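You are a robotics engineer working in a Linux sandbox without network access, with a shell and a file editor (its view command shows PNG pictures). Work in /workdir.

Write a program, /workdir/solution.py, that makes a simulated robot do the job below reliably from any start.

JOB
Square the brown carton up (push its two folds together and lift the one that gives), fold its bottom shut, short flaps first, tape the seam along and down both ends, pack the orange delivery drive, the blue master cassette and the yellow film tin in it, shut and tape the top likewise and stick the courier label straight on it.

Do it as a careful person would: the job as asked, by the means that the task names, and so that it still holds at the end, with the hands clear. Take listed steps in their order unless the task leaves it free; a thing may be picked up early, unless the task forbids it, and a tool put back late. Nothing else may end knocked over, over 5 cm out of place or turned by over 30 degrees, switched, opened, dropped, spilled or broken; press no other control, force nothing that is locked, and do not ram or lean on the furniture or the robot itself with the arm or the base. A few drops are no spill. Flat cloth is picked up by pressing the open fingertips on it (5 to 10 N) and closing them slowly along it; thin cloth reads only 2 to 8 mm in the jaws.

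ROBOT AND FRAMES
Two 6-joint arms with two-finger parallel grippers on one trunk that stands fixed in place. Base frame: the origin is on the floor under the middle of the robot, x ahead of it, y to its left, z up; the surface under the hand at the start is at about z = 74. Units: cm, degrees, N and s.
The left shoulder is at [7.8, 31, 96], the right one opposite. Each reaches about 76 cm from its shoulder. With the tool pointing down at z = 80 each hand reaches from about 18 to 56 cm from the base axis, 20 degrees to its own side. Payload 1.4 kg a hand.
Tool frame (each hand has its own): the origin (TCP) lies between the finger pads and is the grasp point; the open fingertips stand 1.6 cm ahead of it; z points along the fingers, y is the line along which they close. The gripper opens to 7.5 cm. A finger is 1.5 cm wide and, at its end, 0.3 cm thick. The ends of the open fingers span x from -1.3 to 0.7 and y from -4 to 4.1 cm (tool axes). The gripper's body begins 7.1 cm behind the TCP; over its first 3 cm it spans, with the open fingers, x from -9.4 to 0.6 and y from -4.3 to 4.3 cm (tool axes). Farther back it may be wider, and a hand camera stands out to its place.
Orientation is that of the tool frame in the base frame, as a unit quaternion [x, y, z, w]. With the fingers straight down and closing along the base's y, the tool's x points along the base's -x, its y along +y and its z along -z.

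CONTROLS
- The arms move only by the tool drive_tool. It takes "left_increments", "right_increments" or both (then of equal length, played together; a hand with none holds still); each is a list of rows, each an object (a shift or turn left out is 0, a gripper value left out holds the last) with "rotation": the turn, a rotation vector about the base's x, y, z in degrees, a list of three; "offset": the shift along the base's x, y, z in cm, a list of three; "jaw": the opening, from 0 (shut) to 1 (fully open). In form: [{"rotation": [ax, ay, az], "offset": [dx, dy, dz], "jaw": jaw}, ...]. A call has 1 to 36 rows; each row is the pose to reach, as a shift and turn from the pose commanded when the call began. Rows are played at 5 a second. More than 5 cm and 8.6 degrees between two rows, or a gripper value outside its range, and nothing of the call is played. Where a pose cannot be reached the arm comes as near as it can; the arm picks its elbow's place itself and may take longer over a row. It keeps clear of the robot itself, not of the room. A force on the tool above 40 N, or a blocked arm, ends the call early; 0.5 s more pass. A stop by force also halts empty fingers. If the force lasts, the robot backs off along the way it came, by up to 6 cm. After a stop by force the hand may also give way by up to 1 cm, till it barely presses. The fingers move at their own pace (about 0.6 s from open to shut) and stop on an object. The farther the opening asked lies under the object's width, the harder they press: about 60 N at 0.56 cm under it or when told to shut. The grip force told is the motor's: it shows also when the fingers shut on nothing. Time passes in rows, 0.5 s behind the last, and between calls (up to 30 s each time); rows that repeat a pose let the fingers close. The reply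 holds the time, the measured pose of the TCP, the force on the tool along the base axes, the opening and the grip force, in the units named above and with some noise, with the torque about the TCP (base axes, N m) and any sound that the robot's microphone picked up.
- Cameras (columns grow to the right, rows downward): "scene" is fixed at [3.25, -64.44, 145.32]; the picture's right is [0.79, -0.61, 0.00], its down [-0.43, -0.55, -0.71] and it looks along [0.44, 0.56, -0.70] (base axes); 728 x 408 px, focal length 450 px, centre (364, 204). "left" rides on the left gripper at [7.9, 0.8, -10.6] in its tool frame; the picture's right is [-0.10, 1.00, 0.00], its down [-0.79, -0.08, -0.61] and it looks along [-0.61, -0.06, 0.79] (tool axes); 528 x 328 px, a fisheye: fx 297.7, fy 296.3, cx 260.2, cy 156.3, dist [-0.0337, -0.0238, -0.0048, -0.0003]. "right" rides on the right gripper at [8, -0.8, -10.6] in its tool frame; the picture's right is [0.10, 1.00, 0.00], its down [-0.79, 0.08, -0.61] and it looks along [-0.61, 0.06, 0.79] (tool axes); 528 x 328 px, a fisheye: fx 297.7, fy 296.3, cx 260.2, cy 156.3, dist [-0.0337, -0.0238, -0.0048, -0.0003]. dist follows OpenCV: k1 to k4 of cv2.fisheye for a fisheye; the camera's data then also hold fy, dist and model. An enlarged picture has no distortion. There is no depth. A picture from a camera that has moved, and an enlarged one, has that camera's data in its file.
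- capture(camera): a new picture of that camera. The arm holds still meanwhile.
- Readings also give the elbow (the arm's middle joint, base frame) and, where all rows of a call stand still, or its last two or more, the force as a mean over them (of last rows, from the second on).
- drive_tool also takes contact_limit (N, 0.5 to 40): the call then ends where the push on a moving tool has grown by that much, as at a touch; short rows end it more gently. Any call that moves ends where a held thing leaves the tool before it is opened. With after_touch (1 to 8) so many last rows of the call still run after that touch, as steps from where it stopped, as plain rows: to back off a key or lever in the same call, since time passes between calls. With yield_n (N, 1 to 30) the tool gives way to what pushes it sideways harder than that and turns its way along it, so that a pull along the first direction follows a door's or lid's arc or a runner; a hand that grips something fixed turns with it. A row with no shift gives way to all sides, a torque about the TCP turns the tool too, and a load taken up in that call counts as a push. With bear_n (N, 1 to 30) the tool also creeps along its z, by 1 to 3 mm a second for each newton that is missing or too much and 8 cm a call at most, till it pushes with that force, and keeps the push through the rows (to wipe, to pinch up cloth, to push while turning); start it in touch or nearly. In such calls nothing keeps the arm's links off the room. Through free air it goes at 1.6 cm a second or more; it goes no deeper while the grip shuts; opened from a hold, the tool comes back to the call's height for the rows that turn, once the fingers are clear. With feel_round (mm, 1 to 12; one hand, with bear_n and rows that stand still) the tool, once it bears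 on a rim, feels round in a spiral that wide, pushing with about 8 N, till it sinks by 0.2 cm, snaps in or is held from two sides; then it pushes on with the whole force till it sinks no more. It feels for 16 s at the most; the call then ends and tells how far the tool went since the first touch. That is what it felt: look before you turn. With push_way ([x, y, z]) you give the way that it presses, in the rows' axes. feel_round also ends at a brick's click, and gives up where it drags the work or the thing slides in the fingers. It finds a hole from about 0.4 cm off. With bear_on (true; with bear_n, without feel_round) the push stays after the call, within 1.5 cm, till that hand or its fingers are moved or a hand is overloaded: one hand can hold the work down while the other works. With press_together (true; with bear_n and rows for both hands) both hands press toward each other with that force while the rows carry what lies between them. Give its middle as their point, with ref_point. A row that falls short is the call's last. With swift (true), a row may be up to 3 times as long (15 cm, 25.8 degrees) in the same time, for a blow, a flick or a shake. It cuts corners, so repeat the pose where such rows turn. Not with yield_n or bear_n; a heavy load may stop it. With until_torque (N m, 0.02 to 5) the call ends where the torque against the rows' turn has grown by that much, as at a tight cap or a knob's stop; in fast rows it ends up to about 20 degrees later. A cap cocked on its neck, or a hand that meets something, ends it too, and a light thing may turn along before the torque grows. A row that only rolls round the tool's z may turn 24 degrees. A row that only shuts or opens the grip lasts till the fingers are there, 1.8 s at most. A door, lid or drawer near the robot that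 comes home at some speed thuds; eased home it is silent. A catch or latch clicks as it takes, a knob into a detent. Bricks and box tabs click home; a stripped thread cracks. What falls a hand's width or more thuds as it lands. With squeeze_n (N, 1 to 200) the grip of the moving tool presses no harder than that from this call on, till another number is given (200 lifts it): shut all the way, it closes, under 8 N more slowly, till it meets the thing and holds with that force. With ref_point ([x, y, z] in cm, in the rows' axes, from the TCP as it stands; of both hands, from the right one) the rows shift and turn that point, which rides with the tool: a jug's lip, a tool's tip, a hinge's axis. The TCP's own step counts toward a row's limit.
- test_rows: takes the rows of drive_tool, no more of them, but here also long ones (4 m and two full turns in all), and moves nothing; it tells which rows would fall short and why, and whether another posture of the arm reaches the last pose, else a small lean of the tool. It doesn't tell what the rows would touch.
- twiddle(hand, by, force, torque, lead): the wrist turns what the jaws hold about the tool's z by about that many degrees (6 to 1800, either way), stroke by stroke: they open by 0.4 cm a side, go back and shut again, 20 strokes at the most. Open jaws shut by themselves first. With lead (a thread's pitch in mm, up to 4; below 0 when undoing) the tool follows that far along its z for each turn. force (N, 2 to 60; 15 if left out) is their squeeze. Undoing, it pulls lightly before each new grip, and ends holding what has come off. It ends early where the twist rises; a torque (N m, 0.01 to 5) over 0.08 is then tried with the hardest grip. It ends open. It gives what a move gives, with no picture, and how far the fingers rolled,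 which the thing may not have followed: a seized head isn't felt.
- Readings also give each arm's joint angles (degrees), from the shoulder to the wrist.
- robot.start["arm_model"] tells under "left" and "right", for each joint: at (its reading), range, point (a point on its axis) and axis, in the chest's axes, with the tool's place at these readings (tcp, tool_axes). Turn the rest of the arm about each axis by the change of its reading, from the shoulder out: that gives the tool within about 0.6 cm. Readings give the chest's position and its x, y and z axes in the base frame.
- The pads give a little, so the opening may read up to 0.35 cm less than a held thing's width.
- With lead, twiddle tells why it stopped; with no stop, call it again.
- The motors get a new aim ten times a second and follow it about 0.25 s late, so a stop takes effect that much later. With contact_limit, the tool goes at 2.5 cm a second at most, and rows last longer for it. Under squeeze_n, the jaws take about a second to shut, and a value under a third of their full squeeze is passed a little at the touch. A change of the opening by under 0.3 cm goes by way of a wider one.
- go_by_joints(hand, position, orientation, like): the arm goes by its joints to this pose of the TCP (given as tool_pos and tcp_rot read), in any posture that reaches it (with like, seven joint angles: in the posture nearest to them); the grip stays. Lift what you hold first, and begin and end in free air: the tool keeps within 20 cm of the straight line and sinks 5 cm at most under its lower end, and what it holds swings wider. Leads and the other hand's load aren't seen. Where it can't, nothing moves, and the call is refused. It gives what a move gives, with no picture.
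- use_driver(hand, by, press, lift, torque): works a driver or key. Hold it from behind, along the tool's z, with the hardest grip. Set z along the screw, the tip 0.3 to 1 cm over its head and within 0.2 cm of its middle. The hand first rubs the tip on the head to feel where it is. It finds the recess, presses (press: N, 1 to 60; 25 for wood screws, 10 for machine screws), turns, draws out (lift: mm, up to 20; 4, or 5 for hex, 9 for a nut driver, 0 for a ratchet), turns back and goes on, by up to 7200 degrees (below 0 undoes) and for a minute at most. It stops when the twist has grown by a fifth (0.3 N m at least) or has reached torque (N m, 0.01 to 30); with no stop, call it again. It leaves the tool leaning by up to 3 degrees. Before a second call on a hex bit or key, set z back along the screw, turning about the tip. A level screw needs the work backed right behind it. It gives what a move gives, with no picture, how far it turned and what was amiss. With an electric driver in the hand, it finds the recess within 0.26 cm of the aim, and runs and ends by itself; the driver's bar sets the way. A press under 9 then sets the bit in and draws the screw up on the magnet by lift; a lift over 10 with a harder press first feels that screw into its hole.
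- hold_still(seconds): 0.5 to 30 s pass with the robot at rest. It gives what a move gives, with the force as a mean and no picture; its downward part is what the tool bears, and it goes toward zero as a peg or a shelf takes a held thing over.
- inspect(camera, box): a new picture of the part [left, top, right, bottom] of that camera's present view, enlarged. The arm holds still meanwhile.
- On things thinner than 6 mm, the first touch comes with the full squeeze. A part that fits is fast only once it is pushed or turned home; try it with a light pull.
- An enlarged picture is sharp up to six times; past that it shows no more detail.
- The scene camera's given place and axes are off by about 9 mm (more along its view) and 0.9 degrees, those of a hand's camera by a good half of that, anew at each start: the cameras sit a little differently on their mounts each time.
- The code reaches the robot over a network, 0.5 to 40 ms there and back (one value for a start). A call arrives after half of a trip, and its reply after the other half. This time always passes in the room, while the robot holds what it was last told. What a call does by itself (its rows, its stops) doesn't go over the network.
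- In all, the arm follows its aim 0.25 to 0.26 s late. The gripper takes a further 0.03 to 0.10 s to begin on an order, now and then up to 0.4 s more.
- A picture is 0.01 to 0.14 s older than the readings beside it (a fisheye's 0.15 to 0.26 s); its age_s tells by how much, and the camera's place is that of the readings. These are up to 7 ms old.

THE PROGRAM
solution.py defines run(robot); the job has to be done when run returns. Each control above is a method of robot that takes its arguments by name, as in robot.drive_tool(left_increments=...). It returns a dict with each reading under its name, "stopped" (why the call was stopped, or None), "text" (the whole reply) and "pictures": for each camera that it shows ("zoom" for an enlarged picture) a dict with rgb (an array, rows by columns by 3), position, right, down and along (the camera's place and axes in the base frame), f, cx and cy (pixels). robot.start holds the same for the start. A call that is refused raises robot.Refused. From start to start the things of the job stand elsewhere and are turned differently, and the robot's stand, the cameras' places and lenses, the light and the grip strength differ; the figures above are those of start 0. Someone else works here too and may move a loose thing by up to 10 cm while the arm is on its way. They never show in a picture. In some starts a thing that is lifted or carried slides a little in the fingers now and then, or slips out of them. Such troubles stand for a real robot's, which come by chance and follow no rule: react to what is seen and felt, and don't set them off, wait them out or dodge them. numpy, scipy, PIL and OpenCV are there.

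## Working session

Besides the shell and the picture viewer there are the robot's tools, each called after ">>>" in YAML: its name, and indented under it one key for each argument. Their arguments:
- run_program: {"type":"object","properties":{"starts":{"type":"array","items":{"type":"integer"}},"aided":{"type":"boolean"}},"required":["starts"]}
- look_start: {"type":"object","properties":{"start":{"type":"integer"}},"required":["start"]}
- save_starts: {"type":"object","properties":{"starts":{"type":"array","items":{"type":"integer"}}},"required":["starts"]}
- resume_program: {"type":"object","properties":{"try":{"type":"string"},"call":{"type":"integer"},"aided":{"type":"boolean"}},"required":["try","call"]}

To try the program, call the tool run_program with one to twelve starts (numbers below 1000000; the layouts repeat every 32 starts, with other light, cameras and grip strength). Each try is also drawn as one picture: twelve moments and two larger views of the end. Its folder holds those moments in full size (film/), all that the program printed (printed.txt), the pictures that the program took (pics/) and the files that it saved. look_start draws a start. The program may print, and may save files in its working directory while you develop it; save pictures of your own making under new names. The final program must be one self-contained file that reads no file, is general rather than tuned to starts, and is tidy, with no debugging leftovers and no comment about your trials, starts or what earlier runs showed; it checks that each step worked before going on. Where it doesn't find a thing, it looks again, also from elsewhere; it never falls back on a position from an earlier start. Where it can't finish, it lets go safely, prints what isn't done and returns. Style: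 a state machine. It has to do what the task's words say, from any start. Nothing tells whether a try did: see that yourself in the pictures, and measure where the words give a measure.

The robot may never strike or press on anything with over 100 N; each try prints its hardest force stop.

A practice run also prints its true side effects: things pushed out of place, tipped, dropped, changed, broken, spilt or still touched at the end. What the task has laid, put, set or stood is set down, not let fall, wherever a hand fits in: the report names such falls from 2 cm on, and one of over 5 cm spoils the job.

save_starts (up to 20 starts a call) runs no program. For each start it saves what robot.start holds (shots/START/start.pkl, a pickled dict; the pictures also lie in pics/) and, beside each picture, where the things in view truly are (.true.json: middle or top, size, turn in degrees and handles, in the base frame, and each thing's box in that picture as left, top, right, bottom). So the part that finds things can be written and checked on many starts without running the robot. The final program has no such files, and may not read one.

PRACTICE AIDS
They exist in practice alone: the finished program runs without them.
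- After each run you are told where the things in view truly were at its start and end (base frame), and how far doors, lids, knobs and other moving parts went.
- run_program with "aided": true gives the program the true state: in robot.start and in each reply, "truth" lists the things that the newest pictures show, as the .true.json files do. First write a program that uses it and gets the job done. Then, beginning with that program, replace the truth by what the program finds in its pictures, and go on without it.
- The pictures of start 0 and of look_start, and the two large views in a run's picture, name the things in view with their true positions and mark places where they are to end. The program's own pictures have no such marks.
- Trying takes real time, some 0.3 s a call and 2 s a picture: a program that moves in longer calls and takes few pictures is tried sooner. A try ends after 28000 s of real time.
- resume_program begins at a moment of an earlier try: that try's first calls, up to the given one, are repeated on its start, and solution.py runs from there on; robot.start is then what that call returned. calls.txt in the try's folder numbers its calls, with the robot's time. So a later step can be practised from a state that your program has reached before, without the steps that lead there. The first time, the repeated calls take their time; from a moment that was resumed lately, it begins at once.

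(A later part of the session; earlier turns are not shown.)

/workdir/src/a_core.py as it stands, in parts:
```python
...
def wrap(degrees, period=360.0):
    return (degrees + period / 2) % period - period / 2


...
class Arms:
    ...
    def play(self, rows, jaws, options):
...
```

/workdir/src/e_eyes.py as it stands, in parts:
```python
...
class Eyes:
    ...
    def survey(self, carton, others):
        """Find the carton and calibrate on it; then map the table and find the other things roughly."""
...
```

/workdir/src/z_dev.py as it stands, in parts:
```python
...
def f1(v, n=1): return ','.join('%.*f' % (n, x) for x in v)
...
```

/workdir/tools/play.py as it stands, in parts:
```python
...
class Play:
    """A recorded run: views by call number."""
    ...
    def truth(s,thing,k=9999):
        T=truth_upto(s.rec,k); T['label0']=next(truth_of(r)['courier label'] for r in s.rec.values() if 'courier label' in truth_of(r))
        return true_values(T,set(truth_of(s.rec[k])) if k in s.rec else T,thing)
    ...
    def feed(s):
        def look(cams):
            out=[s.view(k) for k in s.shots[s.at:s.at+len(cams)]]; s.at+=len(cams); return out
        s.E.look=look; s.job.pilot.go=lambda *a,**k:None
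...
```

```bash
cd /workdir && cat tools/su.py; ls shots | tr '\n' ' '; cat tools/sum.py; cat tools/play.py
```

```text
exec(open('/workdir/tools/play.py').read())
import re
def su(run,st,a=None,n=9):
    P=Play(run,st); L=open(rundir((run,st))+'/log.txt').read()
    a=a or int(re.findall(r'#(\d+) t\d+ == square_up',L)[-1]); P.state(a); print('start',st)
    for k in range(a+1,a+n):
        r=P.rec.get(k)
        if not r or r['name']!='drive_tool': continue
        A=P.A
        for h in HANDS:
            if h+'_increments' in r['args']: row=r['args'][h+'_increments'][-1]; A.sent[h]=Pose(A.sent[h].p+row['offset'],from_rotvec(row['rotation'])@A.sent[h].R)
        A.reading=y=r['reply']; P.T=T=truth_upto(P.rec,k); P.fresh=set(truth_of(r))
        B,th=true_box(T,P.fresh); d=spoke(180-th); n_=vec(d[1],-d[0],0); s=''
        for h in HANDS:
            p=B.inv()@A.tip(h)-SIDE[h]*10*X; s+=' %s(a%.1f o%.1f s%.1f F%s)'%(h[0],p@d,SIDE[h]*p@n_-.35,-p[2]-4.45,f1(A.push(h),0))
        if len(r['args'])>1: print('#%d'%k,s,Spy.carton(P))
if __name__=='__main__':
  for k in ((68,4),(68,9),(68,10),(58,5),(58,11)): su(*k)
0 1 10 11 2 3 4 5 6 7 8 9 import sys,glob,re
for d in sorted(glob.glob('/workdir/runs/%03d_*'%int(sys.argv[1]))):
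    t=open(d+'/log.txt').read(); o=[d.split('start')[1]]
    far=re.findall(r'on the far end (\S+)',t); near=re.findall(r'on the near end (\S+)',t); c=re.findall(r'contrast (.*)',t)
    for k in range(len(far)):
        try: o+=['| F',far[k],'N',near[k],'seam',str(min([int(x) for x in c[3*k].split() if x!='--'] or [-1]))+'-'*c[3*k].count('--'),'n',c[3*k+1].replace(' ',','),'f',c[3*k+2].replace('-- -- --','-').replace(' ',',')]
        except IndexError: o+=['| ?']
    o+=['| lab']+['%s/%s'%m for m in re.findall(r'label (\S+) skew (\S+)',t)[:2]]
    print(*o)
exec(open('/workdir/tools/lib.py').read())
class Play:
    """A recorded run: views by call number."""
    def __init__(s,run,st):
        s.key=(run,st); s.rec=load_rec(s.key); s.start=dict(s.rec[0]['reply']); d=rundir(s.key)
        s.start['pictures']={c:dict(p,rgb=cv2.imread(next(f for f in (d+'/my/000_%s.png'%c,d+'/pics/000_%s.png'%c,'/workdir/shots/%d/pics/000_%s.png'%(st,c)) if os.path.exists(f)))[:,:,::-1].copy()) for c,p in s.start['pictures'].items()}
        s.job=Job(s); s.E=s.job.eyes; s.A=s.job.arms; s.first=[s.E.view(c,p) for c,p in s.start['pictures'].items()]
        s.shots=[k for k,r in s.rec.items() if r['name'] in('capture','inspect')]; s.at=0
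    def view(s,k):
        s.A.reading=next(s.rec[j]['reply'] for j in range(k,-1,-1) if j in s.rec and 'left_tool_pos' in s.rec[j]['reply'])
        return s.E.view(s.rec[k]['args']['camera'],load_pic(s.key,k,s.rec))
    def truth(s,thing,k=9999):
        T=truth_upto(s.rec,k); T['label0']=next(truth_of(r)['courier label'] for r in s.rec.values() if 'courier label' in truth_of(r))
        return true_values(T,set(truth_of(s.rec[k])) if k in s.rec else T,thing)
    def state(s,k):
        s.exact=True; return restore(s.job,next(s.rec[j]['state'] for j in range(k,-1,-1) if j in s.rec and 'state' in s.rec[j]))
    def feed(s):
        def look(cams):
            out=[s.view(k) for k in s.shots[s.at:s.at+len(cams)]]; s.at+=len(cams); return out
        s.E.look=look; s.job.pilot.go=lambda *a,**k:None
def show(s,parts,txt='',size=200):
    V=s.view; im=V.rgb[:,:,::-1].copy(); im[V.seen==0]//=2; k=size/im.shape[0]; im=cv2.resize(im,None,fx=k,fy=k,interpolation=cv2.INTER_AREA)
    for (_,ch),col in zip(s.patches,((0,255,0),(255,0,255))):
        m=cv2.resize(s.silhouette(parts,ch,s.shift)[0],im.shape[1::-1]); cv2.drawContours(im,cv2.findContours(m,cv2.RETR_LIST,cv2.CHAIN_APPROX_NONE)[0],-1,col,1)
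    cv2.putText(im,txt,(2,12),0,.45,(0,255,255)); return im
KEEP=[]; _refine=refine
def refine(sightings,shape,*a,**k):
    r=_refine(sightings,shape,*a,**k); KEEP.append((sightings,shape(r[0]),r[1])); return r
def trace(run,st,a,b,k0=None):
    P=Play(run,st); P.state(k0 or b); P.T={}
    for k in range(a,b+1):
        r=P.rec.get(k)
        if not r or r['name']!='drive_tool': continue
        P.A.reading=r['reply']; P.n=k; P.T=truth_upto(P.rec,k); P.fresh=set(truth_of(r)); y=r['reply']
        print('#%d n%d'%(k,max(len(r['args'].get(h+'_increments',[])) for h in HANDS)),*['%s %s F%s'%(h[0],f1(P.A.tip(h)-74*Z),f1(y[h+'_force'],0)) for h in HANDS],Spy.carton(P),y.get('heard') or '')
def guntrace(run,st,a,b):
    P=Play(run,st); P.state(b)
    for k in range(a,b+1):
        r=P.rec.get(k)
        if not r or r['name']!='drive_tool' or 'red tape gun' not in truth_of(r): continue
        A=P.A; A.reading=r['reply']; T=truth_upto(P.rec,k); g=T['red tape gun']; c=np.array(g['centre']); E=A.pose('right')@Gun.TAPING_HOLD.inv()
        B,_=true_box(T); B=Pose(B.p+4.98*Z,turn(Z,wrap(heading(B.R[:,0])-30,180)+30)); d=E.R.T@(c-g['handles'][0])
        R=Rotation.align_vectors([unit(c-g['handles'][0])],[E.R@unit(vec(9.35,1.75,0))])[0].as_matrix()@E.R
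        print('#%d'%k,'read',f1(B.inv()@(E@Gun.ROLLER)),'true',f1(B.inv()@(c+R@vec(14.1,-5,0))),'handle',f1(E.inv()@g['handles'][0]),'dir %.1f %.1f'%(heading(d)-10.6,heading(d[::2])),'w%.2f'%A.width('right'),'g%.0f'%r['reply']['right_grip_force'],r['reply'].get('heard') or '')
```

```bash
cd /workdir && cat src/d_camera.py
```

```text
# ---------------------------------------------------------------- pictures

def ramp(values, low, high):
    """0 at `low`, rising evenly to 1 at `high`."""
    return np.clip((values - low) / (high - low), 0.0, 1.0)


# Hue is the direction of (log R/G, log G/B) in degrees and strength is its length.
# For each colour: hue from, hue to, least strength, and least strength where the picture is washed out.
COLOURS = {"card": (33, 69, 0.27, 0.2), "red": (-10, 27, 0.45, 0.2), "orange": (30, 66, 0.55, 0.25),
           "vivid orange": (30, 66, 0.82, 0.6), "yellow": (73, 100, 0.4, 0.12), "blue": (-160, -95, 0.17, 0.17)}


class View:
    """A picture with its camera. `doubt` is how far the camera may be off, in cm and degrees."""

    def __init__(self, rgb, pose, focal, centre, doubt, dist=None, seen=None, grey=None):
        self.rgb, self.pose, self.focal, self.centre, self.doubt, self.dist = rgb, pose, focal, centre, doubt, dist
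        self.seen = np.ones(rgb.shape[:2], np.uint8) if seen is None else seen
        self.smooth = cv2.GaussianBlur(rgb.astype(np.float32), (0, 0), 0.9)
        self.camera = self.angles = None  # which camera took it, and the joints of its arm as read
        logs = np.log(self.smooth + 4)
        if grey is None:
            pale = logs[(np.abs(np.diff(logs)).max(-1) < 0.25) & (self.smooth.min(-1) > 70)]
            grey = np.median(pale[np.argsort(pale[:, 0] - pale[:, 2])[:len(pale) * 2 // 3]], 0) if len(pale) > 99 else np.full(3, 5.0)
        self.grey = grey  # the table's colour
        red, green = np.moveaxis(-np.diff(logs - grey), -1, 0).astype(np.float32)
        self.hue, self.strength = np.degrees(np.arctan2(green, red)), np.hypot(red, green)
        self.light = np.exp((logs - grey).max(-1)).astype(np.float32)

    @classmethod
    def of(cls, picture, doubt):
        axes = np.array([picture["right"], picture["down"], picture["along"]], float).T
        return cls(np.ascontiguousarray(picture["rgb"]),
                   Pose(picture["position"], Rotation.from_matrix(axes).as_matrix()),
                   vec(picture["f"], picture.get("fy", picture["f"])), vec(picture["cx"], picture["cy"]) - 0.5, doubt,
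                   np.array(picture["dist"], float) if picture.get("model") == "fisheye" else None)

    def _bent(self, angle):
        return angle * np.polyval([*self.dist[::-1], 1.0], angle ** 2)

    def project(self, points, pose=None):
        """Pixels of base-frame points."""
        local = (pose or self.pose).inv() @ points
        if self.dist is None:
            return local[..., :2] / np.maximum(local[..., 2:], 1.0) * self.focal + self.centre
        radius = np.maximum(np.linalg.norm(local[..., :2], axis=-1, keepdims=True), 1e-9)
        angle = np.minimum(np.arctan2(radius, local[..., 2:]), 1.35)
        return local[..., :2] / radius * self._bent(angle) * self.focal + self.centre

    def rays(self, pixels):
        flat = (np.asarray(pixels, float) - self.centre) / self.focal
        if self.dist is not None:
            radius = np.maximum(np.linalg.norm(flat, axis=-1, keepdims=True), 1e-9)
            angles = np.linspace(0, 1.35, 300)
            flat = flat / radius * np.tan(np.interp(radius, self._bent(angles), angles))
        return np.concatenate([flat, np.ones_like(flat[..., :1])], -1) @ self.pose.R.T

    def hide(self, centres, radii):
        """Mark what lies behind these balls as not seen."""
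        rows, columns = self.seen.shape
        rays = self.rays(np.stack(np.meshgrid(np.arange(1.5, columns, 4), np.arange(1.5, rows, 4)), -1))
        centres = centres - self.pose.p
        along = rays @ centres.T / np.linalg.norm(rays, axis=-1, keepdims=True)
        free = (along < np.sqrt(np.maximum((centres ** 2).sum(1) - radii ** 2, 0))).all(-1)
        self.seen &= cv2.resize(free.astype(np.uint8), (columns, rows), interpolation=cv2.INTER_NEAREST)

    def sample(self, points, image=None):
        """An image's values at a grid of base-frame points; 0 outside it."""
        pixels = self.project(points).astype(np.float32)
        return cv2.remap(self.rgb if image is None else image, pixels, None, cv2.INTER_LINEAR)

    def facing(self, point, radius, half=200):
        """The picture as a straight lens aimed at `point` would show it, `radius` cm to all sides."""
        along = unit(point - self.pose.p)
        right = unit(np.cross(self.pose.R[:, 1], along))
        axes = np.array([right, np.cross(along, right), along]).T
        steps = np.arange(-half, half + 1) * radius / half
        grid = point + np.stack(np.meshgrid(steps, steps), -1) @ axes[:, :2].T
        focal = np.linalg.norm(point - self.pose.p) * half / radius
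        seen = cv2.erode(self.sample(grid, self.seen), np.ones((5, 5), np.uint8))
        return View(self.sample(grid), Pose(self.pose.p, axes), vec(focal, focal), vec(half, half), self.doubt,
                    seen=seen, grey=self.grey)

    def colour(self, name):
        """For each pixel, from -1 (not that colour) to 1 (that colour); 0 where it is hidden."""
        if name == "dark":
            share = np.minimum(ramp(self.light, 0.85, 0.65), ramp(self.strength, 0.5, 0.3))
        elif name == "pale":
            share = np.minimum(ramp(self.light, 0.7, 0.9), ramp(self.strength, 0.4, 0.25))
        else:
            low, high, least, faint = COLOURS[name]
            red, green = ramp(self.smooth[..., 0], 230, 252), ramp(self.smooth[..., 1], 225, 250)
            washed = np.maximum(green, ramp(self.light, 0.85, 1.0) * float(ramp(np.exp(self.grey.max()), 205, 232)))
            high, least = high + 20 * np.maximum(red, washed) + 15 * green, least + (faint - least) * washed
            share = np.min([ramp(self.hue, low - 4, low + 4), ramp(self.hue, high + 4, high - 4),
                            ramp(self.strength, 0.7 * least, 1.3 * least)], 0)
            if name == "vivid orange":  # card in deep shadow is as strong in colour
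                share = np.minimum(share, ramp(self.light, 0.3, 0.5))
            if name == "yellow":  # in glare it cannot be told from white
                share = np.maximum(share, 0.5 * ramp(self.smooth[..., :2].min(-1), 246, 251))
        return (2 * share - 1) * self.seen

    def area(self, colour, frame, length, width):
        """How many square cm of a rectangle round a frame's origin show a colour."""
        return length * width * (self.sample(frame @ sheet(length, width), self.colour(colour)) > 0).mean()


class Sighting:
    """One view's part in a fit: the camera's correction, and where the thing's outlines show in the picture."""

    SPACING, WINDOW = 5.0, 4

    def __init__(self, view, patches):
        self.view, self.patches = view, [(view.colour(name), chosen) for name, chosen in patches.items()]
        self.shift, self.spread = np.zeros(6), np.repeat(view.doubt, 3)
        self.ends = self.shares = self.normals = self.targets = self.weights = None

    def camera(self, shift):
        return Pose(self.view.pose.p + shift[:3], from_rotvec(shift[3:]) @ self.view.pose.R)

    def silhouette(self, parts, chosen, shift):
        """The mask that the chosen parts cover, all corners' pixels, and the outlines as pairs of corner numbers."""
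        mask, edges = np.zeros(self.view.seen.shape, np.uint8), []
        corners = self.view.project(np.vstack(parts), self.camera(shift)).astype(np.float32)
        firsts = np.cumsum([0] + [len(part) for part in parts])
        for k in chosen:
            hull = firsts[k] + cv2.convexHull(corners[firsts[k]:firsts[k + 1]], returnPoints=False).ravel()
            cv2.fillConvexPoly(mask, np.round(corners[hull] * 16).astype(np.int32), 1, shift=4)
            edges += zip(hull, [*hull[1:], hull[0]])
        return mask, corners, np.array(edges)

    def cover(self, parts, shift):
        """How much of their own colour the patches cover, less what they cover of other colours."""
        total, free = 0.0, True
        for colour, chosen in reversed(self.patches):
            mask = self.silhouette(parts, chosen, shift)[0] > 0
            total, free = total + colour[mask & free].sum(), free & ~mask
        return total

    def trace(self, parts, reach):
        found = [self.trace_patch(parts, reach, *patch) for patch in self.patches]
        self.ends, self.shares, self.normals, self.targets, self.weights = map(np.concatenate, zip(*found))

    def trace_patch(self, parts, reach, colour, chosen):
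        """Look across the expected outline, `reach` pixels each way, for where the colour ends."""
        mask, corners, edges = self.silhouette(parts, chosen, self.shift)
        along = corners[edges[:, 1]] - corners[edges[:, 0]]
        lengths = np.linalg.norm(along, axis=1) + 1e-6
        places = np.interp(np.arange(0, lengths.sum() * 0.999, self.SPACING), np.r_[0, lengths.cumsum()], np.arange(len(edges) + 1))
        edge, share = places.astype(int), places[:, None] % 1
        pixels = corners[edges[edge, 0]] + share * along[edge]
        normals = along[edge, ::-1] * (1, -1) / lengths[edge, None]
        steps = np.arange(-reach - self.WINDOW - 1, reach + self.WINDOW + 2)
        grid = (pixels[:, None] + steps[:, None] * normals[:, None]).astype(np.float32)
        covered, seen, colour, rgb = (cv2.remap(image, grid, None, cv2.INTER_LINEAR)
                                      for image in (mask, self.view.seen, colour, self.view.smooth))
        kernel = -np.sign(np.arange(-self.WINDOW, self.WINDOW + 1.0))[None] / (2 * self.WINDOW)
        seen = cv2.erode(seen, np.ones(kernel.shape, np.uint8))
        fall = np.maximum(cv2.filter2D(colour, -1, kernel), 0) * seen * (np.abs(steps) <= reach)
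        slope = np.linalg.norm(np.gradient(rgb, axis=1), axis=-1)
        score = fall * slope * np.exp(-0.5 * (steps / reach) ** 2)
        peak = slope ** 3 * (np.abs(steps - steps[score.argmax(1), None]) <= 2) + 1e-9
        targets = (pixels * normals).sum(1) + peak @ steps / peak.sum(1)
        weights = ramp(fall[np.arange(len(fall)), score.argmax(1)], 0.15, 0.5)
        outer = (covered[:, (steps >= 2) & (steps <= 5)].max(1) == 0) & (seen[:, len(steps) // 2] > 0)
        return [found[outer] for found in (edges[edge], share, normals, targets, weights)]

    def misses(self, corners, shift):
        points = corners[self.ends[:, 0]] * (1 - self.shares) + corners[self.ends[:, 1]] * self.shares
        return (self.view.project(points, self.camera(shift)) * self.normals).sum(1) - self.targets


def climb(score, values, steps, scales=(4, 2, 1)):
    """Values near the given ones with the highest score, found by ever smaller steps."""
    best = score(values)
    for scale in scales:
        for _ in range(6):
            before = best
            for step in np.vstack([steps, -steps]) * scale:
                if (tried := score(values + step)) > best:
                    values, best = values + step, tried
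            if best == before:
                break
    return values


def refine(sightings, shape, guess, ties, reaches=(14, 10, 7, 5, 4, 3), levers=None):
    """Fit a shape's values and the cameras' corrections to the outlines; returns them with the share that agrees.

    `ties` weigh how far the values stray from the guess; `levers` tell what correction they call for in each camera.
    """
    values, size = np.array(guess, float), len(guess)
    for reach in reaches:
        for sighting in sightings:
            sighting.trace(shape(values), reach)
        for _ in range(2):
            corners = [np.vstack(shape(values + step)) for step in 0.01 * np.eye(size + 1, size)]
            rows, rests = [ties @ np.eye(size, size + 6 * len(sightings))], [ties @ (values - guess)]
            for k, sighting in enumerate(sightings):
                misses = sighting.misses(corners[-1], sighting.shift)
                lever = levers[k] if levers else np.zeros((6, size))
                J = np.zeros((rows[0].shape[1], len(misses) + 6))
                J[:size] = np.hstack([[(sighting.misses(moved, sighting.shift) - misses) / 0.01 for moved in corners[:-1]], -lever.T])
                J[size + 6 * k:][:6] = np.hstack([[(sighting.misses(corners[-1], sighting.shift + step) - misses) / 0.01
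                                                   for step in 0.01 * np.eye(6)], np.eye(6)])
                trust = np.r_[np.sqrt(sighting.weights) / (1 + (3 * misses / reach) ** 2) / (1.5 + 0.3 * reach), 1 / sighting.spread]
                rows.append((J * trust).T)
                rests.append(np.r_[misses, sighting.shift - lever @ values] * trust)
            J = np.vstack(rows)
            step = np.linalg.solve(J.T @ J, -J.T @ np.concatenate(rests))
            values += step[:size]
            for sighting, change in zip(sightings, step[size:].reshape(-1, 6)):
                sighting.shift = sighting.shift + change
    corners = np.vstack(shape(values))
    agrees = np.concatenate([(np.abs(s.misses(corners, s.shift)) < 2.0) * s.weights for s in sightings])
    return values, agrees.sum() / max(len(agrees), 30)
```

```bash
cd /workdir && cat src/e_eyes.py
```

```text
# ---------------------------------------------------------------- finding things

def finger_parts(opening):
    """The fingers as the hand's camera sees them, in the tool frame."""
    sections = ((1.6, 0.3, 0.17, -0.7), (0.9, 0.5, 0.28, -1.4), (-2, 0.6, 0.8, -3.2), (-5, 0.65, 2.05, -5.1), (-6.3, 0.65, 2.25, -6.1))
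    rings = np.array([[(front, thick, z), (back, 0, z), (front, 0.4 * thick, z)] for z, front, thick, back in sections]) + opening / 2 * Y
    return [np.vstack(some) * (1, side, 1) for side in (1, -1) for some in (rings[:3], rings[2:])]


class Eyes:
    """Takes pictures and finds the things in them."""

    # How far off things may be: an arm's joints, its seat's shift and tilt, and its camera's turn; the scene camera's pose.
    FIXES = {**dict.fromkeys(HANDS, (0.5, 0.8, 0.5, 3, 2, 3, 1.2, 0.6, 0.6, 0.4, 1.2, 0.4, 0.4, 0.4)),
             "scene": (0.7, 0.7, 0.7, 0.5, 0.5, 0.5)}
    CELL = 0.5
    MAP = np.stack(np.meshgrid(np.arange(16, 100, CELL), np.arange(-80, 65, CELL), TABLE, indexing="ij"), -1)[:, :, 0]

    def __init__(self, arms, pilot):
        self.arms, self.pilot = arms, pilot
        self.mount = {}  # each camera's pose, a hand's in its tool frame
        self.fixes = {camera: np.zeros(len(spread)) for camera, spread in self.FIXES.items()}
        self.front = self.side = None  # x of the table's front edge, and y of its right one
        self.worktop = self.bare = None  # on the map: where the job's things may lie, and the distance to other things

    # ---- pictures

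    def view(self, camera, picture):
        """A picture just taken, with the camera where the calibration puts it and the robot's own parts marked."""
        arms, view = self.arms, View.of(picture, (0.2, 0.2) if camera == "scene" else (0.15, 0.35))
        view.camera = camera
        if camera in HANDS:
            fingers = finger_parts(max(arms.width(camera), 0))
            view.pose = self.mount.get(camera) or arms.read_pose(camera).inv() @ view.pose
            view.seen[int(view.project(vec(0.6, 0, -5.8))[1]):] = 0
            sighting = Sighting(view, {"dark": range(4)})
            if camera not in self.mount:
                sighting.spread = np.repeat((0.35, 0.2), 3)
                refine([sighting], lambda _: fingers, vec(0), np.eye(1), (25, 18, 14, 10, 7, 5, 4, 3))
            view.seen &= 1 - cv2.dilate(sighting.silhouette(fingers, range(4), sighting.shift)[0], np.ones((11, 11), np.uint8))
            view.pose, view.angles = sighting.camera(sighting.shift), arms.joints(camera) - arms.model[camera].bias
        self.mount.setdefault(camera, view.pose)
        self.place(view)
        for hand in set(HANDS) - {camera}:
            centres, radii = self.pilot.balls(hand, arms.joints(hand), arms.width(hand), laden=False)
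            links = np.vstack([np.linspace(end, centres[-1], 9) for end in (arms.model[hand].points[0], centres[-4])])
            view.hide(np.vstack([centres, links]), np.r_[radii + 1.8, [5.0] * len(links)])
        return view

    def place(self, view):
        """Set a view's pose by the calibration; returns how it shifts and turns with each of its camera's fixes."""
        fixes, mount = self.fixes[view.camera], self.mount[view.camera]
        if view.camera not in HANDS:
            view.pose = Pose(mount.p + fixes[:3], from_rotvec(fixes[3:]) @ mount.R)
            return np.eye(6)
        model = self.arms.model[view.camera]
        model.bias = fixes[:6].copy()
        model.seat = placing(model.points[0], model.points[0] + fixes[6:9], from_rotvec([*fixes[9:11], 0]))
        tool, points, axes = model.chain(view.angles + model.bias)
        view.pose = tool @ Pose(R=from_rotvec(fixes[11:])) @ mount
        points, axes = np.vstack([points, points[[0, 0]], [tool.p] * 3]), np.vstack([axes, X, Y, tool.R.T])
        return np.insert(np.hstack([np.radians(np.cross(axes, view.pose.p - points)), axes]), 6, np.eye(3, 6), 0).T

    def look(self, cameras):
        self.arms.rest()
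        return [self.view(camera, self.arms.robot.capture(camera=camera)["pictures"][camera]) for camera in cameras]

    def lookout(self, targets, radius, aside=0, lean=10):
        """Take the hands to where their cameras see the targets past the open fingers, and take their pictures."""
        pilot, step, distance = self.pilot, {}, 22 + 0.9 * radius

        def plan(hand, yaw, pitch, share):
            sight = vec(8.0, 0, -10.6) + share * distance * turn(Y, -np.clip(20 + radius, 25, 34)) @ Z
            axes = turn(Z, pilot.outward(hand, targets[hand]) - SIDE[hand] * yaw) @ turn(Y, -pitch) @ DOWN
            return [{**step, hand: placing(sight, targets[hand], axes)}]

        pitches = range(-20, 41, 5 if radius < 6 else 10)  # a small thing is better seen from afar than at a slant
        for hand in targets:
            (step,) = pilot.steps(plan, pilot.solids(), OPENING, hand=[hand], share=(1.0, 0.85, 1.2, 1.45),
                                  yaw=sorted(range(-60, max(aside, 60) + 1, 15), key=lambda yaw: abs(yaw - aside)),
                                  pitch=sorted(pitches, key=lambda pitch: abs(pitch - lean)))
        pilot.go(step, dict.fromkeys(targets, OPENING))
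        return self.look(targets)

    def mosaic(self, views, colour, height):
        """On the map, from -1 to 1, how well the views agree on a colour at a height over the table."""
        grid, votes, weights = self.MAP + height * Z, 0.0, 0.0
        for view in views:
            sharpness = (view.focal[0] / np.linalg.norm(grid - view.pose.p, axis=-1) / view.doubt[0]) ** 2
            votes = votes + sharpness * view.sample(grid, view.colour(colour))
            weights = weights + sharpness * view.sample(grid, view.seen.astype(np.float32))
        return votes / (weights + 3.0)

    # ---- finding one thing

    def search(self, thing, views, allowed, rest):
        """The values, with x and y where the map allows, at which a thing's patches match the views best from above."""
        parts = thing.parts([0, 0, 0, *rest])
        count = int((np.linalg.norm(np.vstack(parts)[:, :2], axis=1).max() + 3) / self.CELL)
        steps = np.arange(-count, count + 1) * self.CELL
        grid = slab(steps, steps, [0]).reshape(len(steps), len(steps), 3)
        layers, taken = [], np.False_
        for colour, chosen in reversed(thing.patches.items()):
            columns = Solids([np.vstack([parts[k] * (1, 1, 0) + z * Z for z in (-99, 99)]) for k in chosen])
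            distance = columns.distance(grid)
            inside, ring = distance < 0, (distance > 1) & (distance < 3) & (colour != "pale")
            template = (inside & ~taken) / (inside & ~taken).sum() - 0.5 * ring / max(ring.sum(), 1)
            layers.append((self.mosaic(views, colour, parts[chosen[0]][:, 2].max() - TABLE), template))
            taken = inside | taken
        best = (-math.inf, None)
        for yaw in thing.YAWS:
            spin = cv2.getRotationMatrix2D((count, count), yaw, 1)
            scores = sum(cv2.filter2D(votes, -1, cv2.warpAffine(template, spin, template.shape), borderType=cv2.BORDER_CONSTANT)
                         for votes, template in layers) + 9 * allowed
            if scores.max() > best[0]:
                best = (scores.max(), vec(*self.MAP.reshape(-1, 3)[scores.argmax(), :2], yaw, *rest))
        return best[1]

    @staticmethod
    def sightings(thing, views, values, spare=3.0, detail=10):
        middle, radius = thing.bounds(values)
        cuts = [view.facing(middle, radius + spare, int(detail * min(radius + spare, 20))) for view in views]
        return [Sighting(cut, thing.patches) for cut in cuts if cut.seen.mean() > 0.25]

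    def fit(self, thing, views, guess):
        """The share of a thing's outline that agrees with the views near a guess, and its values there."""
        size, rough = len(guess), self.sightings(thing, views, guess, 6.0, 3)
        guess = climb(lambda tried: sum(sighting.cover(parts, sighting.shift) for parts in [thing.parts(tried)] for sighting in rough),
                      np.array(guess, float), np.diag((0.4, 0.4, 2.5, 2.5)[:size]))
        sightings = self.sightings(thing, views, guess)
        ties = np.diag(1 / vec(3, 3, 15, 10)[:size])
        return refine(sightings, thing.parts, guess, ties, (10, 7, 5, 4, 3))[::-1] if sightings else (0.0, guess)

    def seek(self, thing, views, allowed):
        """Fits at the places where the searches for a thing, in each of its guises and variants, end."""
        return [self.fit(guise, views, self.search(guise, views, allowed, rest)) for guise in thing.guises for rest in thing.variants()]

    def measure(self, thing, views):
        """Bring a thing's values up to date from the views, searching near it if need be; tells if they show it."""
        fits = [self.fit(thing, views, thing.values)]
        if fits[0][0] < 0.75:
            fits += self.seek(thing, views, np.linalg.norm(self.MAP - thing.frame.p, axis=-1) < 14)
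        share, values = max(fits, key=lambda fit: fit[0])
        if share > 0.4:
            thing.values = values
        return share > 0.4

    def locate(self, thing, hands=HANDS):
        """Look at a thing, from other sides and over the whole table if need be; returns the views that show it."""
        known = thing.values
        for aside, lean, wider in ((0, 10, 0), (35, 0, 8), (-35, 20, 8), (0, 0, 4), (20, 25, 0)):
            if wider == 4:
                _, thing.values = max(self.seek(thing, self.look_round(), self.worktop), key=lambda fit: fit[0])
            middle, radius = thing.bounds()
            views = self.lookout(dict.fromkeys(hands, middle), radius + wider, aside, lean)
            if len(hands) > 1 or wider:
                views += self.look(["scene"])
            if self.measure(thing, views) and np.linalg.norm(thing.bounds()[0] - middle) < 4 + wider:
                return views
        thing.values = known
        raise Trouble(f"the {thing.name} was not found")

    @staticmethod
    def find_label(views, frame):
        """How well the colourless label stands out from the carton near a frame, from -1 to 1, and its yaw in the frame."""
        grid = sheet(12, 8)
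        template = np.clip(4 * (np.abs(grid) - (5, 2.8, 1)).max(-1), -1, 1)
        colours = [(2 * ramp(view.strength, 0.2, 0.4) - 1) * view.seen for view in views]

        def match(values):
            points = frame @ Pose((*values[:2], 0), turn(Z, values[2])) @ grid
            return np.mean([template * view.sample(points, colour) for view, colour in zip(views, colours)])

        values = climb(match, np.zeros(3), np.diag((0.15, 0.15, 0.7)))
        return match(values), values[2]

    @staticmethod
    def tape_contrast(views, frame, xs):
        """For places along a frame's x axis, the step in colour at both edges of the tape; NaN where it is hidden."""
        ys, best, middle = np.arange(-50, 51) / 10, np.full(len(xs), np.nan), np.arange(35, 66)
        grid = frame @ slab(np.add.outer(xs, (-0.3, 0, 0.3)).ravel(), ys, [0]).reshape(-1, len(ys), 3)
        for view in views:
            logs = cv2.blur(np.log(view.sample(grid, view.smooth) + 4), (7, 3))[1::3]
            steps = [logs[:, middle + 18 * side] - logs[:, middle + 30 * side] for side in (1, -1)]
            contrast = np.sqrt(np.maximum((steps[0] * steps[1]).sum(-1), 0))
            shows = view.sample(grid, view.seen)[1::3, 15:-15].all(1) & (unit(frame.inv() @ view.pose.p)[2] > 0.2)
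            best = np.fmax(best, np.where(shows, contrast[:, contrast[shows].sum(0).argmax()], np.nan))
        return best

    # ---- the first look round

    def look_round(self):
        return (self.lookout({"left": vec(54, 30, TABLE), "right": vec(52, -42, TABLE)}, 24, lean=5) + self.look(["scene"]) +
                self.lookout({"left": vec(60, 12, TABLE), "right": vec(56, -8, TABLE)}, 28, lean=10))

    def calibrate(self, carton, views):
        """Find the flat carton and the errors of the arms and cameras together; returns the share of outline that agrees."""
        for first in (True, False):
            parts, (middle, _) = carton.parts(), carton.bounds()
            sightings, levers, ties = [], [], [np.diag(1 / np.concatenate([(9, 9, 30), *self.FIXES.values()]))]
            for view in views:
                lever = np.hstack([np.zeros((6, 3))] + [self.place(view) if camera == view.camera else np.zeros((6, len(fixes)))
                                                        for camera, fixes in self.fixes.items()])
                if view.camera in HANDS:  # the fingertips lie near where they are read
                    to_tool = view.pose.R @ self.mount[view.camera].inv().p
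                    ties.append((lever[:3] + np.cross(np.radians(lever[3:]), to_tool, axis=0)) / 1.2)
                whole = Sighting(view, carton.patches)
                shift = climb(lambda tried: whole.cover(parts, tried), np.zeros(6), np.eye(6)[3:]) if first else np.zeros(6)
                sighting = Sighting(view.facing(view.pose @ (whole.camera(shift).inv() @ middle), 24, 220), carton.patches)
                sighting.shift, sighting.spread = shift, sighting.spread * (1.0 if first else 0.4)
                sightings.append(sighting)
                levers.append(lever)
            values, share = refine(sightings, lambda tried: carton.parts([*tried[:3], carton.FLAT]),
                                   np.r_[carton.values[:3], -np.concatenate(list(self.fixes.values()))], np.vstack(ties),
                                   (25, 18, 14, 10, 7, 5) if first else (10, 7, 5, 4, 3), levers)
            carton.values[:3] = values[:3]
            for fixes, change in zip(self.fixes.values(), np.split(values[3:], (14, 28))):
                fixes += change
        return share

    def survey(self, carton, others):
        """Find the carton and calibrate on it; then map the table and find the other things roughly."""
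        arms = self.arms
        views = [] if self.mount else [self.view(camera, picture) for camera, picture in arms.robot.start["pictures"].items()]
        views += self.look_round()
        carton.values = self.search(carton, views, self.MAP[..., 0] < 66, [carton.FLAT])
        close = []
        for aside, lean in ((0, 5), (45, -10), (40, 30), (-40, 30), (-45, -5)):
            close += self.lookout(dict.fromkeys(HANDS, carton.bounds()[0]), 16, aside, lean)
        if self.calibrate(carton, close + [view for view in views if view.camera == "scene"]) < 0.55:
            self.fixes = {camera: 0 * fixes for camera, fixes in self.fixes.items()}
            raise Trouble("the flat carton was not found")
        views += close
        for view in views:
            self.place(view)
        arms.aim = {hand: arms.pose(hand) for hand in HANDS}
        pale, (x, y, _) = self.mosaic(views, "pale", 0), np.moveaxis(self.MAP, -1, 0)
        share = (pale > 0.2).mean(1)[x[:, 0] < 48]
        self.front = x[np.argmax(share[2:] - share[:-2]) + 1, 0]
        share = pale[np.abs(x[:, 0] - self.front - 20) < 20].mean(0)[y[0] < -35]
        rise = share[3:] - share[:-3]
        self.side = y[0, np.argmax(rise > 0.7 * rise.max()) + 2]
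        self.worktop = (x > self.front) & (x < self.front + 48) & (y > self.side - 5) & (y < 40)
        for thing in others:
            thing.values = self.search(thing, views, self.worktop, [])
        known = (self.pilot.solids().distance(self.MAP + 0.5 * Z) < 5) & self.worktop
        bare = cv2.medianBlur(((pale > -0.3) | (x < self.front + 3) | known).astype(np.uint8), 9)
        self.bare = cv2.distanceTransform(bare, cv2.DIST_L2, 5) * self.CELL

    def bare_table(self, points):
        """How far points are from what lies on the table besides the job's things."""
        cells = np.clip(np.round((points - self.MAP[0, 0])[..., :2] / self.CELL).astype(int), 0, np.subtract(self.bare.shape, 1))
        return self.bare[cells[..., 0], cells[..., 1]]
```

```bash
cd /workdir && cat > tools/svt.py <<'EOF'
exec(open('/workdir/tools/play.py').read())
import sys
run=int(sys.argv[1])
for st in map(int,sys.argv[2:]):
    P=Play(run,st); P.feed(); J=P.job
    try:
        J.survey()
    except Trouble as e: print(st,'TROUBLE',e); continue
    k=P.shots[P.at-1]; o=[]
    for t in [J.carton,J.gun,*J.items]:
        try:
            e=t.values-P.truth(t,k); e[2]=wrap(e[2],180)*(t.name!='film tin'); o.append(t.name.split()[-1]+' '+f1(e))
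        except Exception as ex: o.append(t.name+' ?')
    print(st,'grey %.0f'%np.exp(P.first[0].grey.max()),'front %.0f'%P.E.front,*o)
EOF
timeout 550 python3 tools/svt.py 83 136 58 130 146
```

```text
136 grey 246 front 38 carton 0.0,-0.2,0.1,0.0 gun 1.6,2.4,-41.0 drive 0.2,-35.0,-21.4 tin 0.4,-0.3,0.0 cassette 0.3,0.2,0.1
58 grey 230 front 28 carton 0.4,0.3,0.2,0.0 gun 0.6,0.2,1.3 drive 0.2,0.2,0.2 tin 0.4,0.4,0.0 cassette 0.2,0.3,1.1
130 grey 213 front 24 carton 0.2,-0.2,1.1,0.0 gun 0.4,-0.3,1.6 drive 0.2,-0.2,0.8 tin 0.5,0.0,-0.0 cassette 0.3,-0.1,0.6
146 grey 163 front 28 carton -0.3,-0.4,-0.3,0.0 gun -0.4,-0.6,0.8 drive 0.1,-0.7,-0.3 tin -0.1,-0.2,0.0 cassette -0.3,-0.2,-0.5
```

```bash
cd /workdir && grep -n "def \|^class " src/f_job.py
```

```text
3:class Taper:
11:    def __init__(self, arms, lid):
15:    def step(self, x, z, lean, force=NOTHING):
21:    def far_steps(self):
26:    def near_steps(self):
31:    def steadying(self, x=1, yaw=0, tilt=35):
36:    def roller(self):
39:    def sight(self, bare, view):
43:        def across(view, image, xs, zs):
57:    def roll(self, x, z, lean, push=NOTHING, slack=0.7):
73:    def up_far_end(self):
89:    def begin_seam(self):
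96:    def finish_seam(self):
104:    def down_near_end(self):
130:class Job:
133:    def __init__(self, robot):
148:    def run(self):
165:    def recover(self):
190:    def grip(self, hand, thing, width, balls, squeeze=200):
198:    def let_go(self, hand, wider):
204:    def leave(self, hand):
209:    def put_back(self, hand):
218:    def come_to(self, thing, hand, plan, opening):
233:    def survey(self):
241:    def turn_gun(self):
246:        def plan(yaw, nearer, aside):
254:    def plan(self):
259:        def spots(x, y, outline):
263:        def taping(spot, yaw):
268:        def packing(spot, yaw):
271:        def squaring(spot):
283:    def clear(self):
288:        def lanes(order):
302:    def make_handy(self, item, needed):
311:    def slide_way(self, item, needed, others):
316:        def crowding(points):
321:        def faults(points, spare):
336:    def drawing(self, thing, hand, points):
340:        def plan(pitch, roll, yaw):
341:            def at(point, force=NOTHING):
350:    def drag(self, item, way):
360:        def plan():
363:            def pinching(pitch, share):
383:    def lay_out(self):
395:            def frames(aside):
398:            def room(aside):
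412:    def popping(anchor, span=33.0):
417:        def step(angle, length, push, up=0.0, slid=0.0, tilt=50):
422:        def arc(corners, pushes):
432:    def widening(anchor, corner):
434:        def step(angle, push=0.0, gap=0.0, up=0.0):
444:    def pop(self, anchor):
448:        def span():
451:        def from_here():
474:    def square_up(self):
479:    def widen(self):
488:    def check_opened(self, least):
495:    def clasping(frame, corner=48.0, stagger=4.4):
497:        def step(angle, gap=0.0, push=0.0, tilt=-3):
510:    def stand_up(self):
523:        def holding(left, pitch, tilt=65, push=4.2, press=0.0):
545:    def true_up(self):
556:    def push_corners(self):
564:        def plan(hand, pitch, tilt, roll):
575:    def facing(self, yaw, height=0.0):
580:    def fold(self, steps, stops, speed, slack=3.5):
590:    def spread_flaps(self):
598:        def plan(pitch, tilt):
608:    def short_flaps(self):
614:        def plan(hand, pitch, tilt):
615:            def on(angle, push=0.0, gap=0.0, lower=0.0):
640:    def carry(self, *way):
642:        def plan(hand, pitch, tilt):
643:            def at(frame, push=4.0, gap=0.0):
655:    def swing(self, place, tolerance=(2.0, 6.0)):
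671:    def tow(self, begin, place):
675:        def plan(hand, side, back, lean, pitch, angle):
693:    def long_flaps(self):
699:        def plan(hand, pitch, tilt, x):
700:            def on(angle, gap=0.0):
713:        def spread(y, z, press=0.0):
725:    def slide_gun(self, goal):
734:    def grasp_gun(self, hold, borne):
741:    def take_gun(self):
751:    def tape(self):
763:        def aside(yaw, pitch):
770:        def steady(**values):
780:    def lay_gun_down(self):
784:    def check_tape(self):
803:    def feel(self, height):
805:        def plan(pitch):
817:    def turn_over(self):
832:    def lowering(self, item, frame):
839:    def pack(self):
850:        def plan(yaw, lean):
866:    def look_inside(self):
882:    def take_label(self):
888:        def plan(pitch, tilt):
911:    def offering(self, x, y, z):
916:    def stick_label(self):
920:        def right(x, z, press=0.0):
935:    def check_label(self):
942:    def tidy(self):
951:def run(robot):
```

```bash
cd /workdir && head -30 runs/083_start136*/log.txt | cut -c1-220; sed -n 130,310p src/f_job.py
```

```text
  #43 see feeder NO 0.33 err 0.7,0.0,3.5
#57 t63 == survey  box 48.3,-18.1,74.6 y-23 r0 p90 th2
#70 t78 == turn_gun  box 48.3,-18.1,74.6 y-23 r0 p90 th2
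#70 t78 == plan  box 48.3,-18.1,74.6 y-23 r0 p90 th2
  front 38 flat 46,-1 tape 46,-3 -28 pack 47,12 60
  #83 see drive  0.44 err -0.1,0.4,0.1
  ROOM -1.1 drag.plan.pinching {'pitch': 53, 'share': 1.0}
  #88 see tin NO 0.31 err 2.0,0.8,0.0
  #93 see tin NO 0.31 err 1.2,1.2,0.0
  #98 see tin NO 0.19 err 2.3,-0.4,0.0
  #115 see tin NO 0.11 err 14.6,-17.6,-0.0
  #118 see tin NO 0.00 err 16.4,-13.8,-0.0
!! #118 clear: the film tin was not found
#118 t131     box 48.3,-18.1,74.6 y-23 r0 p90 th2
  ROOM -11.6 drag.plan.pinching {'pitch': 53, 'share': 1.0}
  #137 see tin NO 0.00 err 16.4,-14.2,-0.0
  #142 see tin NO 0.10 err 15.2,-2.9,-0.0
  #147 see tin NO 0.09 err 19.6,-15.1,-0.0
  #164 see tin NO 0.08 err 17.2,-18.6,0.0
  #167 see tin NO 0.00 err 13.1,-17.4,-0.0
!! #167 clear: the film tin was not found
#167 t185     box 48.2,-18.1,74.6 y-23 r0 p90 th2
  ROOM -11.2 drag.plan.pinching {'pitch': 53, 'share': 1.0}
  #186 see tin NO 0.02 err 15.6,-20.2,-0.0
  #191 see tin NO 0.06 err 15.0,-19.0,-0.0
  #196 see tin NO 0.07 err 19.5,-15.0,-0.0
  #213 see tin NO 0.15 err 28.6,-30.2,-0.0
  #216 see tin NO 0.04 err 30.0,-20.0,0.0
!! #216 clear: the film tin was not found
#216 t238    R[1.1,11.1,20.7] F-0,1,-0 w7.5|  box 48.2,-18.1,74.6 y-23 r0 p90 th2
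class Job:
    """The state machine. Each state does one step, checks it, and returns the state to go on with."""

    def __init__(self, robot):
        self.arms = Arms(robot)
        self.carton, self.gun, self.feeder = Carton(), Gun(), Feeder()
        self.items = [Item("delivery drive", "orange", (9.1, 5.5, 2.0), (6.4, 3.7), 3.6),
                      Item("film tin", "yellow", (5.5, 5.5, 2.1), (3.9, 2.8), -5.6),
                      Item("master cassette", "blue", (7.5, 5.2, 1.7), (6.0, 3.6), 0.5, layer=2.1)]
        self.pilot = Pilot(self.arms, [self.carton, self.gun, self.feeder, *self.items])
        self.eyes = Eyes(self.arms, self.pilot)
        self.unpacked = list(self.items)
        self.gun_home = self.flat_place = self.tape_place = self.pack_place = None
        self.held = {}  # for a hand: what it holds, and the pose in which it took it
        self.label_tilt = self.label_skew = 0.0
        self.far_end_heard, self.mended = False, collections.Counter()
        self.gaps = itertools.cycle((0.7, 0.5, 1.0))  # openings that bring the right hand's upper fingertip up to the crease

    def run(self):
        again = {self.square_up: self.lay_out, self.widen: self.lay_out, self.stand_up: self.lay_out,
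                 self.short_flaps: self.spread_flaps, self.long_flaps: self.spread_flaps, self.take_gun: self.long_flaps,
                 self.tape: self.long_flaps, self.lay_gun_down: self.check_tape, self.check_tape: self.long_flaps,
                 self.pack: self.look_inside, self.stick_label: self.check_label}
        state, troubles = self.survey, collections.Counter()
        while state:
            try:
                state = state()
            except (Trouble, self.arms.robot.Refused) as trouble:
                print(f"{state.__name__}: {trouble}")
                troubles[state] += 1
                if not self.recover() or troubles[state] > 3:
                    print(f"Not done: {state.__name__} and the steps after it.")
                    return
                state = again.get(state, state)

    def recover(self):
        """Put down what the hands hold, take them away and look at the carton; tells whether that went well."""
        arms, pilot = self.arms, self.pilot
        for _ in range(3):
            try:
                for hand in HANDS[::-1]:
                    pose, empty = arms.pose(hand), not len(pilot.cargo[hand])
                    arms.move({hand: pose}, jaws={hand: min(arms.width(hand) + 1.5, OPENING)} if empty else {})
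                    rise, highest = (3.5, 25) if empty else (8.0, 41)
                    for _ in range(6):
                        if arms.pose(hand).p[2] < np.clip(pose.p[2] + rise, TABLE + 19, TABLE + highest):
                            joints = pilot.bent(hand, arms.pose(hand).shifted(3 * Z - pose.R[:, 2]))
                            arms.move({hand: arms.model[hand].chain(joints)[0]}, speed=8)
                for hand in list(self.held):
                    self.put_back(hand)
                pilot.park()
                if not self.carton.taped:
                    self.carton.long = min(self.carton.long, Carton.SPRUNG)
                if self.gun_home:
                    self.eyes.locate(self.carton)
                return True
            except (Trouble, arms.robot.Refused) as trouble:
                print(f"recover: {trouble}")
        return False

    def grip(self, hand, thing, width, balls, squeeze=200):
        """Shut the fingers on a thing; `balls` fill it, in the tool frame."""
        self.arms.move(jaws={hand: 0}, squeeze_n=squeeze)
        if abs(self.arms.width(hand) - width) > 0.7:
            raise Trouble(f"the {thing.name} is not in the fingers")
        self.held[hand], self.pilot.cargo[hand] = (thing, self.arms.aim[hand]), np.array(balls)
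        self.pilot.things.remove(thing)

    def let_go(self, hand, wider):
        self.arms.load[hand], self.pilot.cargo[hand] = (0.0, NOTHING), np.empty((0, 4))
        self.arms.move({hand: self.arms.aim[hand]})
        self.arms.move(jaws={hand: min(self.arms.width(hand) + wider, OPENING)}, squeeze_n=200)
        self.pilot.things.append(self.held.pop(hand)[0])

    def leave(self, hand):
        """Let go of a thing on the table and lift the hand off it."""
        self.let_go(hand, 2.8)
        self.arms.move({hand: self.arms.aim[hand].shifted(7 * Z)})

    def put_back(self, hand):
        """Lay what a hand holds where it was taken, unless it has slipped out."""
        _, hold = self.held[hand]
        if self.arms.width(hand) > 1:
            self.pilot.park(OTHER[hand])
            self.pilot.go({hand: hold.shifted(7 * Z)})
            self.arms.move({hand: hold}, speed=6)
        self.leave(hand)

    def come_to(self, thing, hand, plan, opening):
        """Go to the first of the steps that plan() gives and look again from there; returns the steps planned anew."""
        for _ in range(4):
            self.pilot.go(plan()[0], {hand: opening})
            before, grazing = thing.frame.p, self.arms.aim[hand].R[2, 2] > -0.75
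            if grazing or not self.eyes.measure(thing, self.eyes.look([hand])):
                self.eyes.locate(thing, [hand])
            if np.linalg.norm(thing.frame.p - before) < 1.5:
                steps = plan()
                self.pilot.go(steps[0], {hand: opening})
                return steps
        raise Trouble(f"the {thing.name} does not stay in its place")

    # ---- looking round and making room

    def survey(self):
        self.eyes.survey(self.carton, [self.gun, self.feeder, *self.items])
        self.eyes.locate(self.gun, ["right"])
        for thing in (self.feeder, *self.items):
            self.eyes.locate(thing, ["left"])
        self.gun_home = self.gun.frame
        return self.turn_gun

    def turn_gun(self):
        """Slide the gun out of the carton's way, and round to where the wrist can take it for taping."""
        x, y, own = self.gun.values
        away = min(y, max(self.eyes.side + 6.5, -47.5))

        def plan(yaw, nearer, aside):
            return within(level(x - nearer, aside, yaw), {"right": Gun.TAPING_HOLD}, {"right": Gun.TAPING_HOLD.shifted(7 * Z)})

        if y > away + 2.5 or self.pilot.choose(plan, yaw=[own], nearer=[0], aside=[y])[1] < 0:
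            choice, _ = self.pilot.choose(plan, yaw=range(30, 75, 10), nearer=(0, 2, 4, 6, 8), aside=[away])
            self.slide_gun(level(x - choice["nearer"], choice["aside"], choice["yaw"]))
        return self.plan

    def plan(self):
        """Pick the places where the carton is squared up, taped and packed."""
        front, pilot = self.eyes.front, self.pilot
        fixed = Solids(self.feeder.parts() + self.gun.parts())

        def spots(x, y, outline):
            grid = [vec(x + dx, y + dy, TABLE) for dx in (0, 2, -2, -4, 4) for dy in range(-10, 15, 2)]
            return sorted(grid, key=lambda p: 2 * abs(p[0] - x) + abs(p[1] - y) - 9 * min(0, fixed.distance(p + outline).min()))[:9]

        def taping(spot, yaw):
            tapers = [Taper(self.arms, level(*spot[:2], yaw, height)) for height in (16.4, 10.1)]
            return [step for taper in tapers for step in
                    taper.far_steps() + [{**taper.steadying()[-1], **step} for step in taper.near_steps()]]

        def packing(spot, yaw):
            return [step for item in self.items for step in self.lowering(item, level(*spot[:2], yaw))]

        def squaring(spot):
            return [step for phase in self.popping(Pose(spot + 11.6 * Y)) + self.clasping(Pose(spot)) for step in phase[:7]]

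        choice, _ = pilot.choose(taping, spot=spots(np.clip(front + 10, 44, 48), -3, drum(0, 0, 14.5, [3])), yaw=(-28, -33, -23))
        self.tape_place = level(*choice["spot"][:2], choice["yaw"])
        choice, _ = pilot.choose(packing, spot=spots(np.clip(front + 9, 38, 47), max(3, front - 26), drum(0, 0, 13, [3])), yaw=(60, 50, 70))
        self.pack_place = level(*choice["spot"][:2], choice["yaw"])
        x, y = self.tape_place.p[:2]
        outline = slab(range(-12, 15, 2), range(-26, 13, 2), [3])
        self.flat_place = Pose(pilot.choose(squaring, fixed, spot=spots(x, y + 2, outline))[0]["spot"])
        return self.clear

    def clear(self):
        """Slide the things to pack out of the carton's way, to where the left hand reaches them well."""
        needed = [self.flat_place @ slab((-12, 12), (-24, 11), (0, 9)), self.flat_place @ slab((-2, 10), (10, 23), (0, 9)),
                  self.tape_place @ drum(0, 0, 14.5, (0, 9)), self.pack_place @ drum(0, 0, 17, (0, 9))]

        def lanes(order):
            """The cost of sliding the things, the first of them last; and the room that each has to leave to those after it."""
            total, rooms = 0.0, [needed]
            for count, item in enumerate(order):
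                cost, way = self.slide_way(item, rooms[-1], order[:count])
                ends = [point + drum(0, 0, item.radius + 0.5, (0, 9))[::2] for point in way]
                total, rooms = total + cost, rooms + [rooms[-1] + [np.vstack(ends[:2]), np.vstack(ends[1:])]]
            return total, list(zip(order, rooms))

        _, slides = min(map(lanes, itertools.permutations(self.items)), key=lambda option: option[0])
        for item, room in reversed(slides):
            self.make_handy(item, room)
        return self.lay_out

    def make_handy(self, item, needed):
        for tries in range(6):
            _, way = self.slide_way(item, needed, [other for other in self.unpacked if other is not item])
            if np.linalg.norm(way[-1] - way[0]) < 2.0 + tries:
                return
            self.drag(item, way)
            self.eyes.locate(item, ["left"])
        raise Trouble(f"the {item.name} could not be slid within reach")
```

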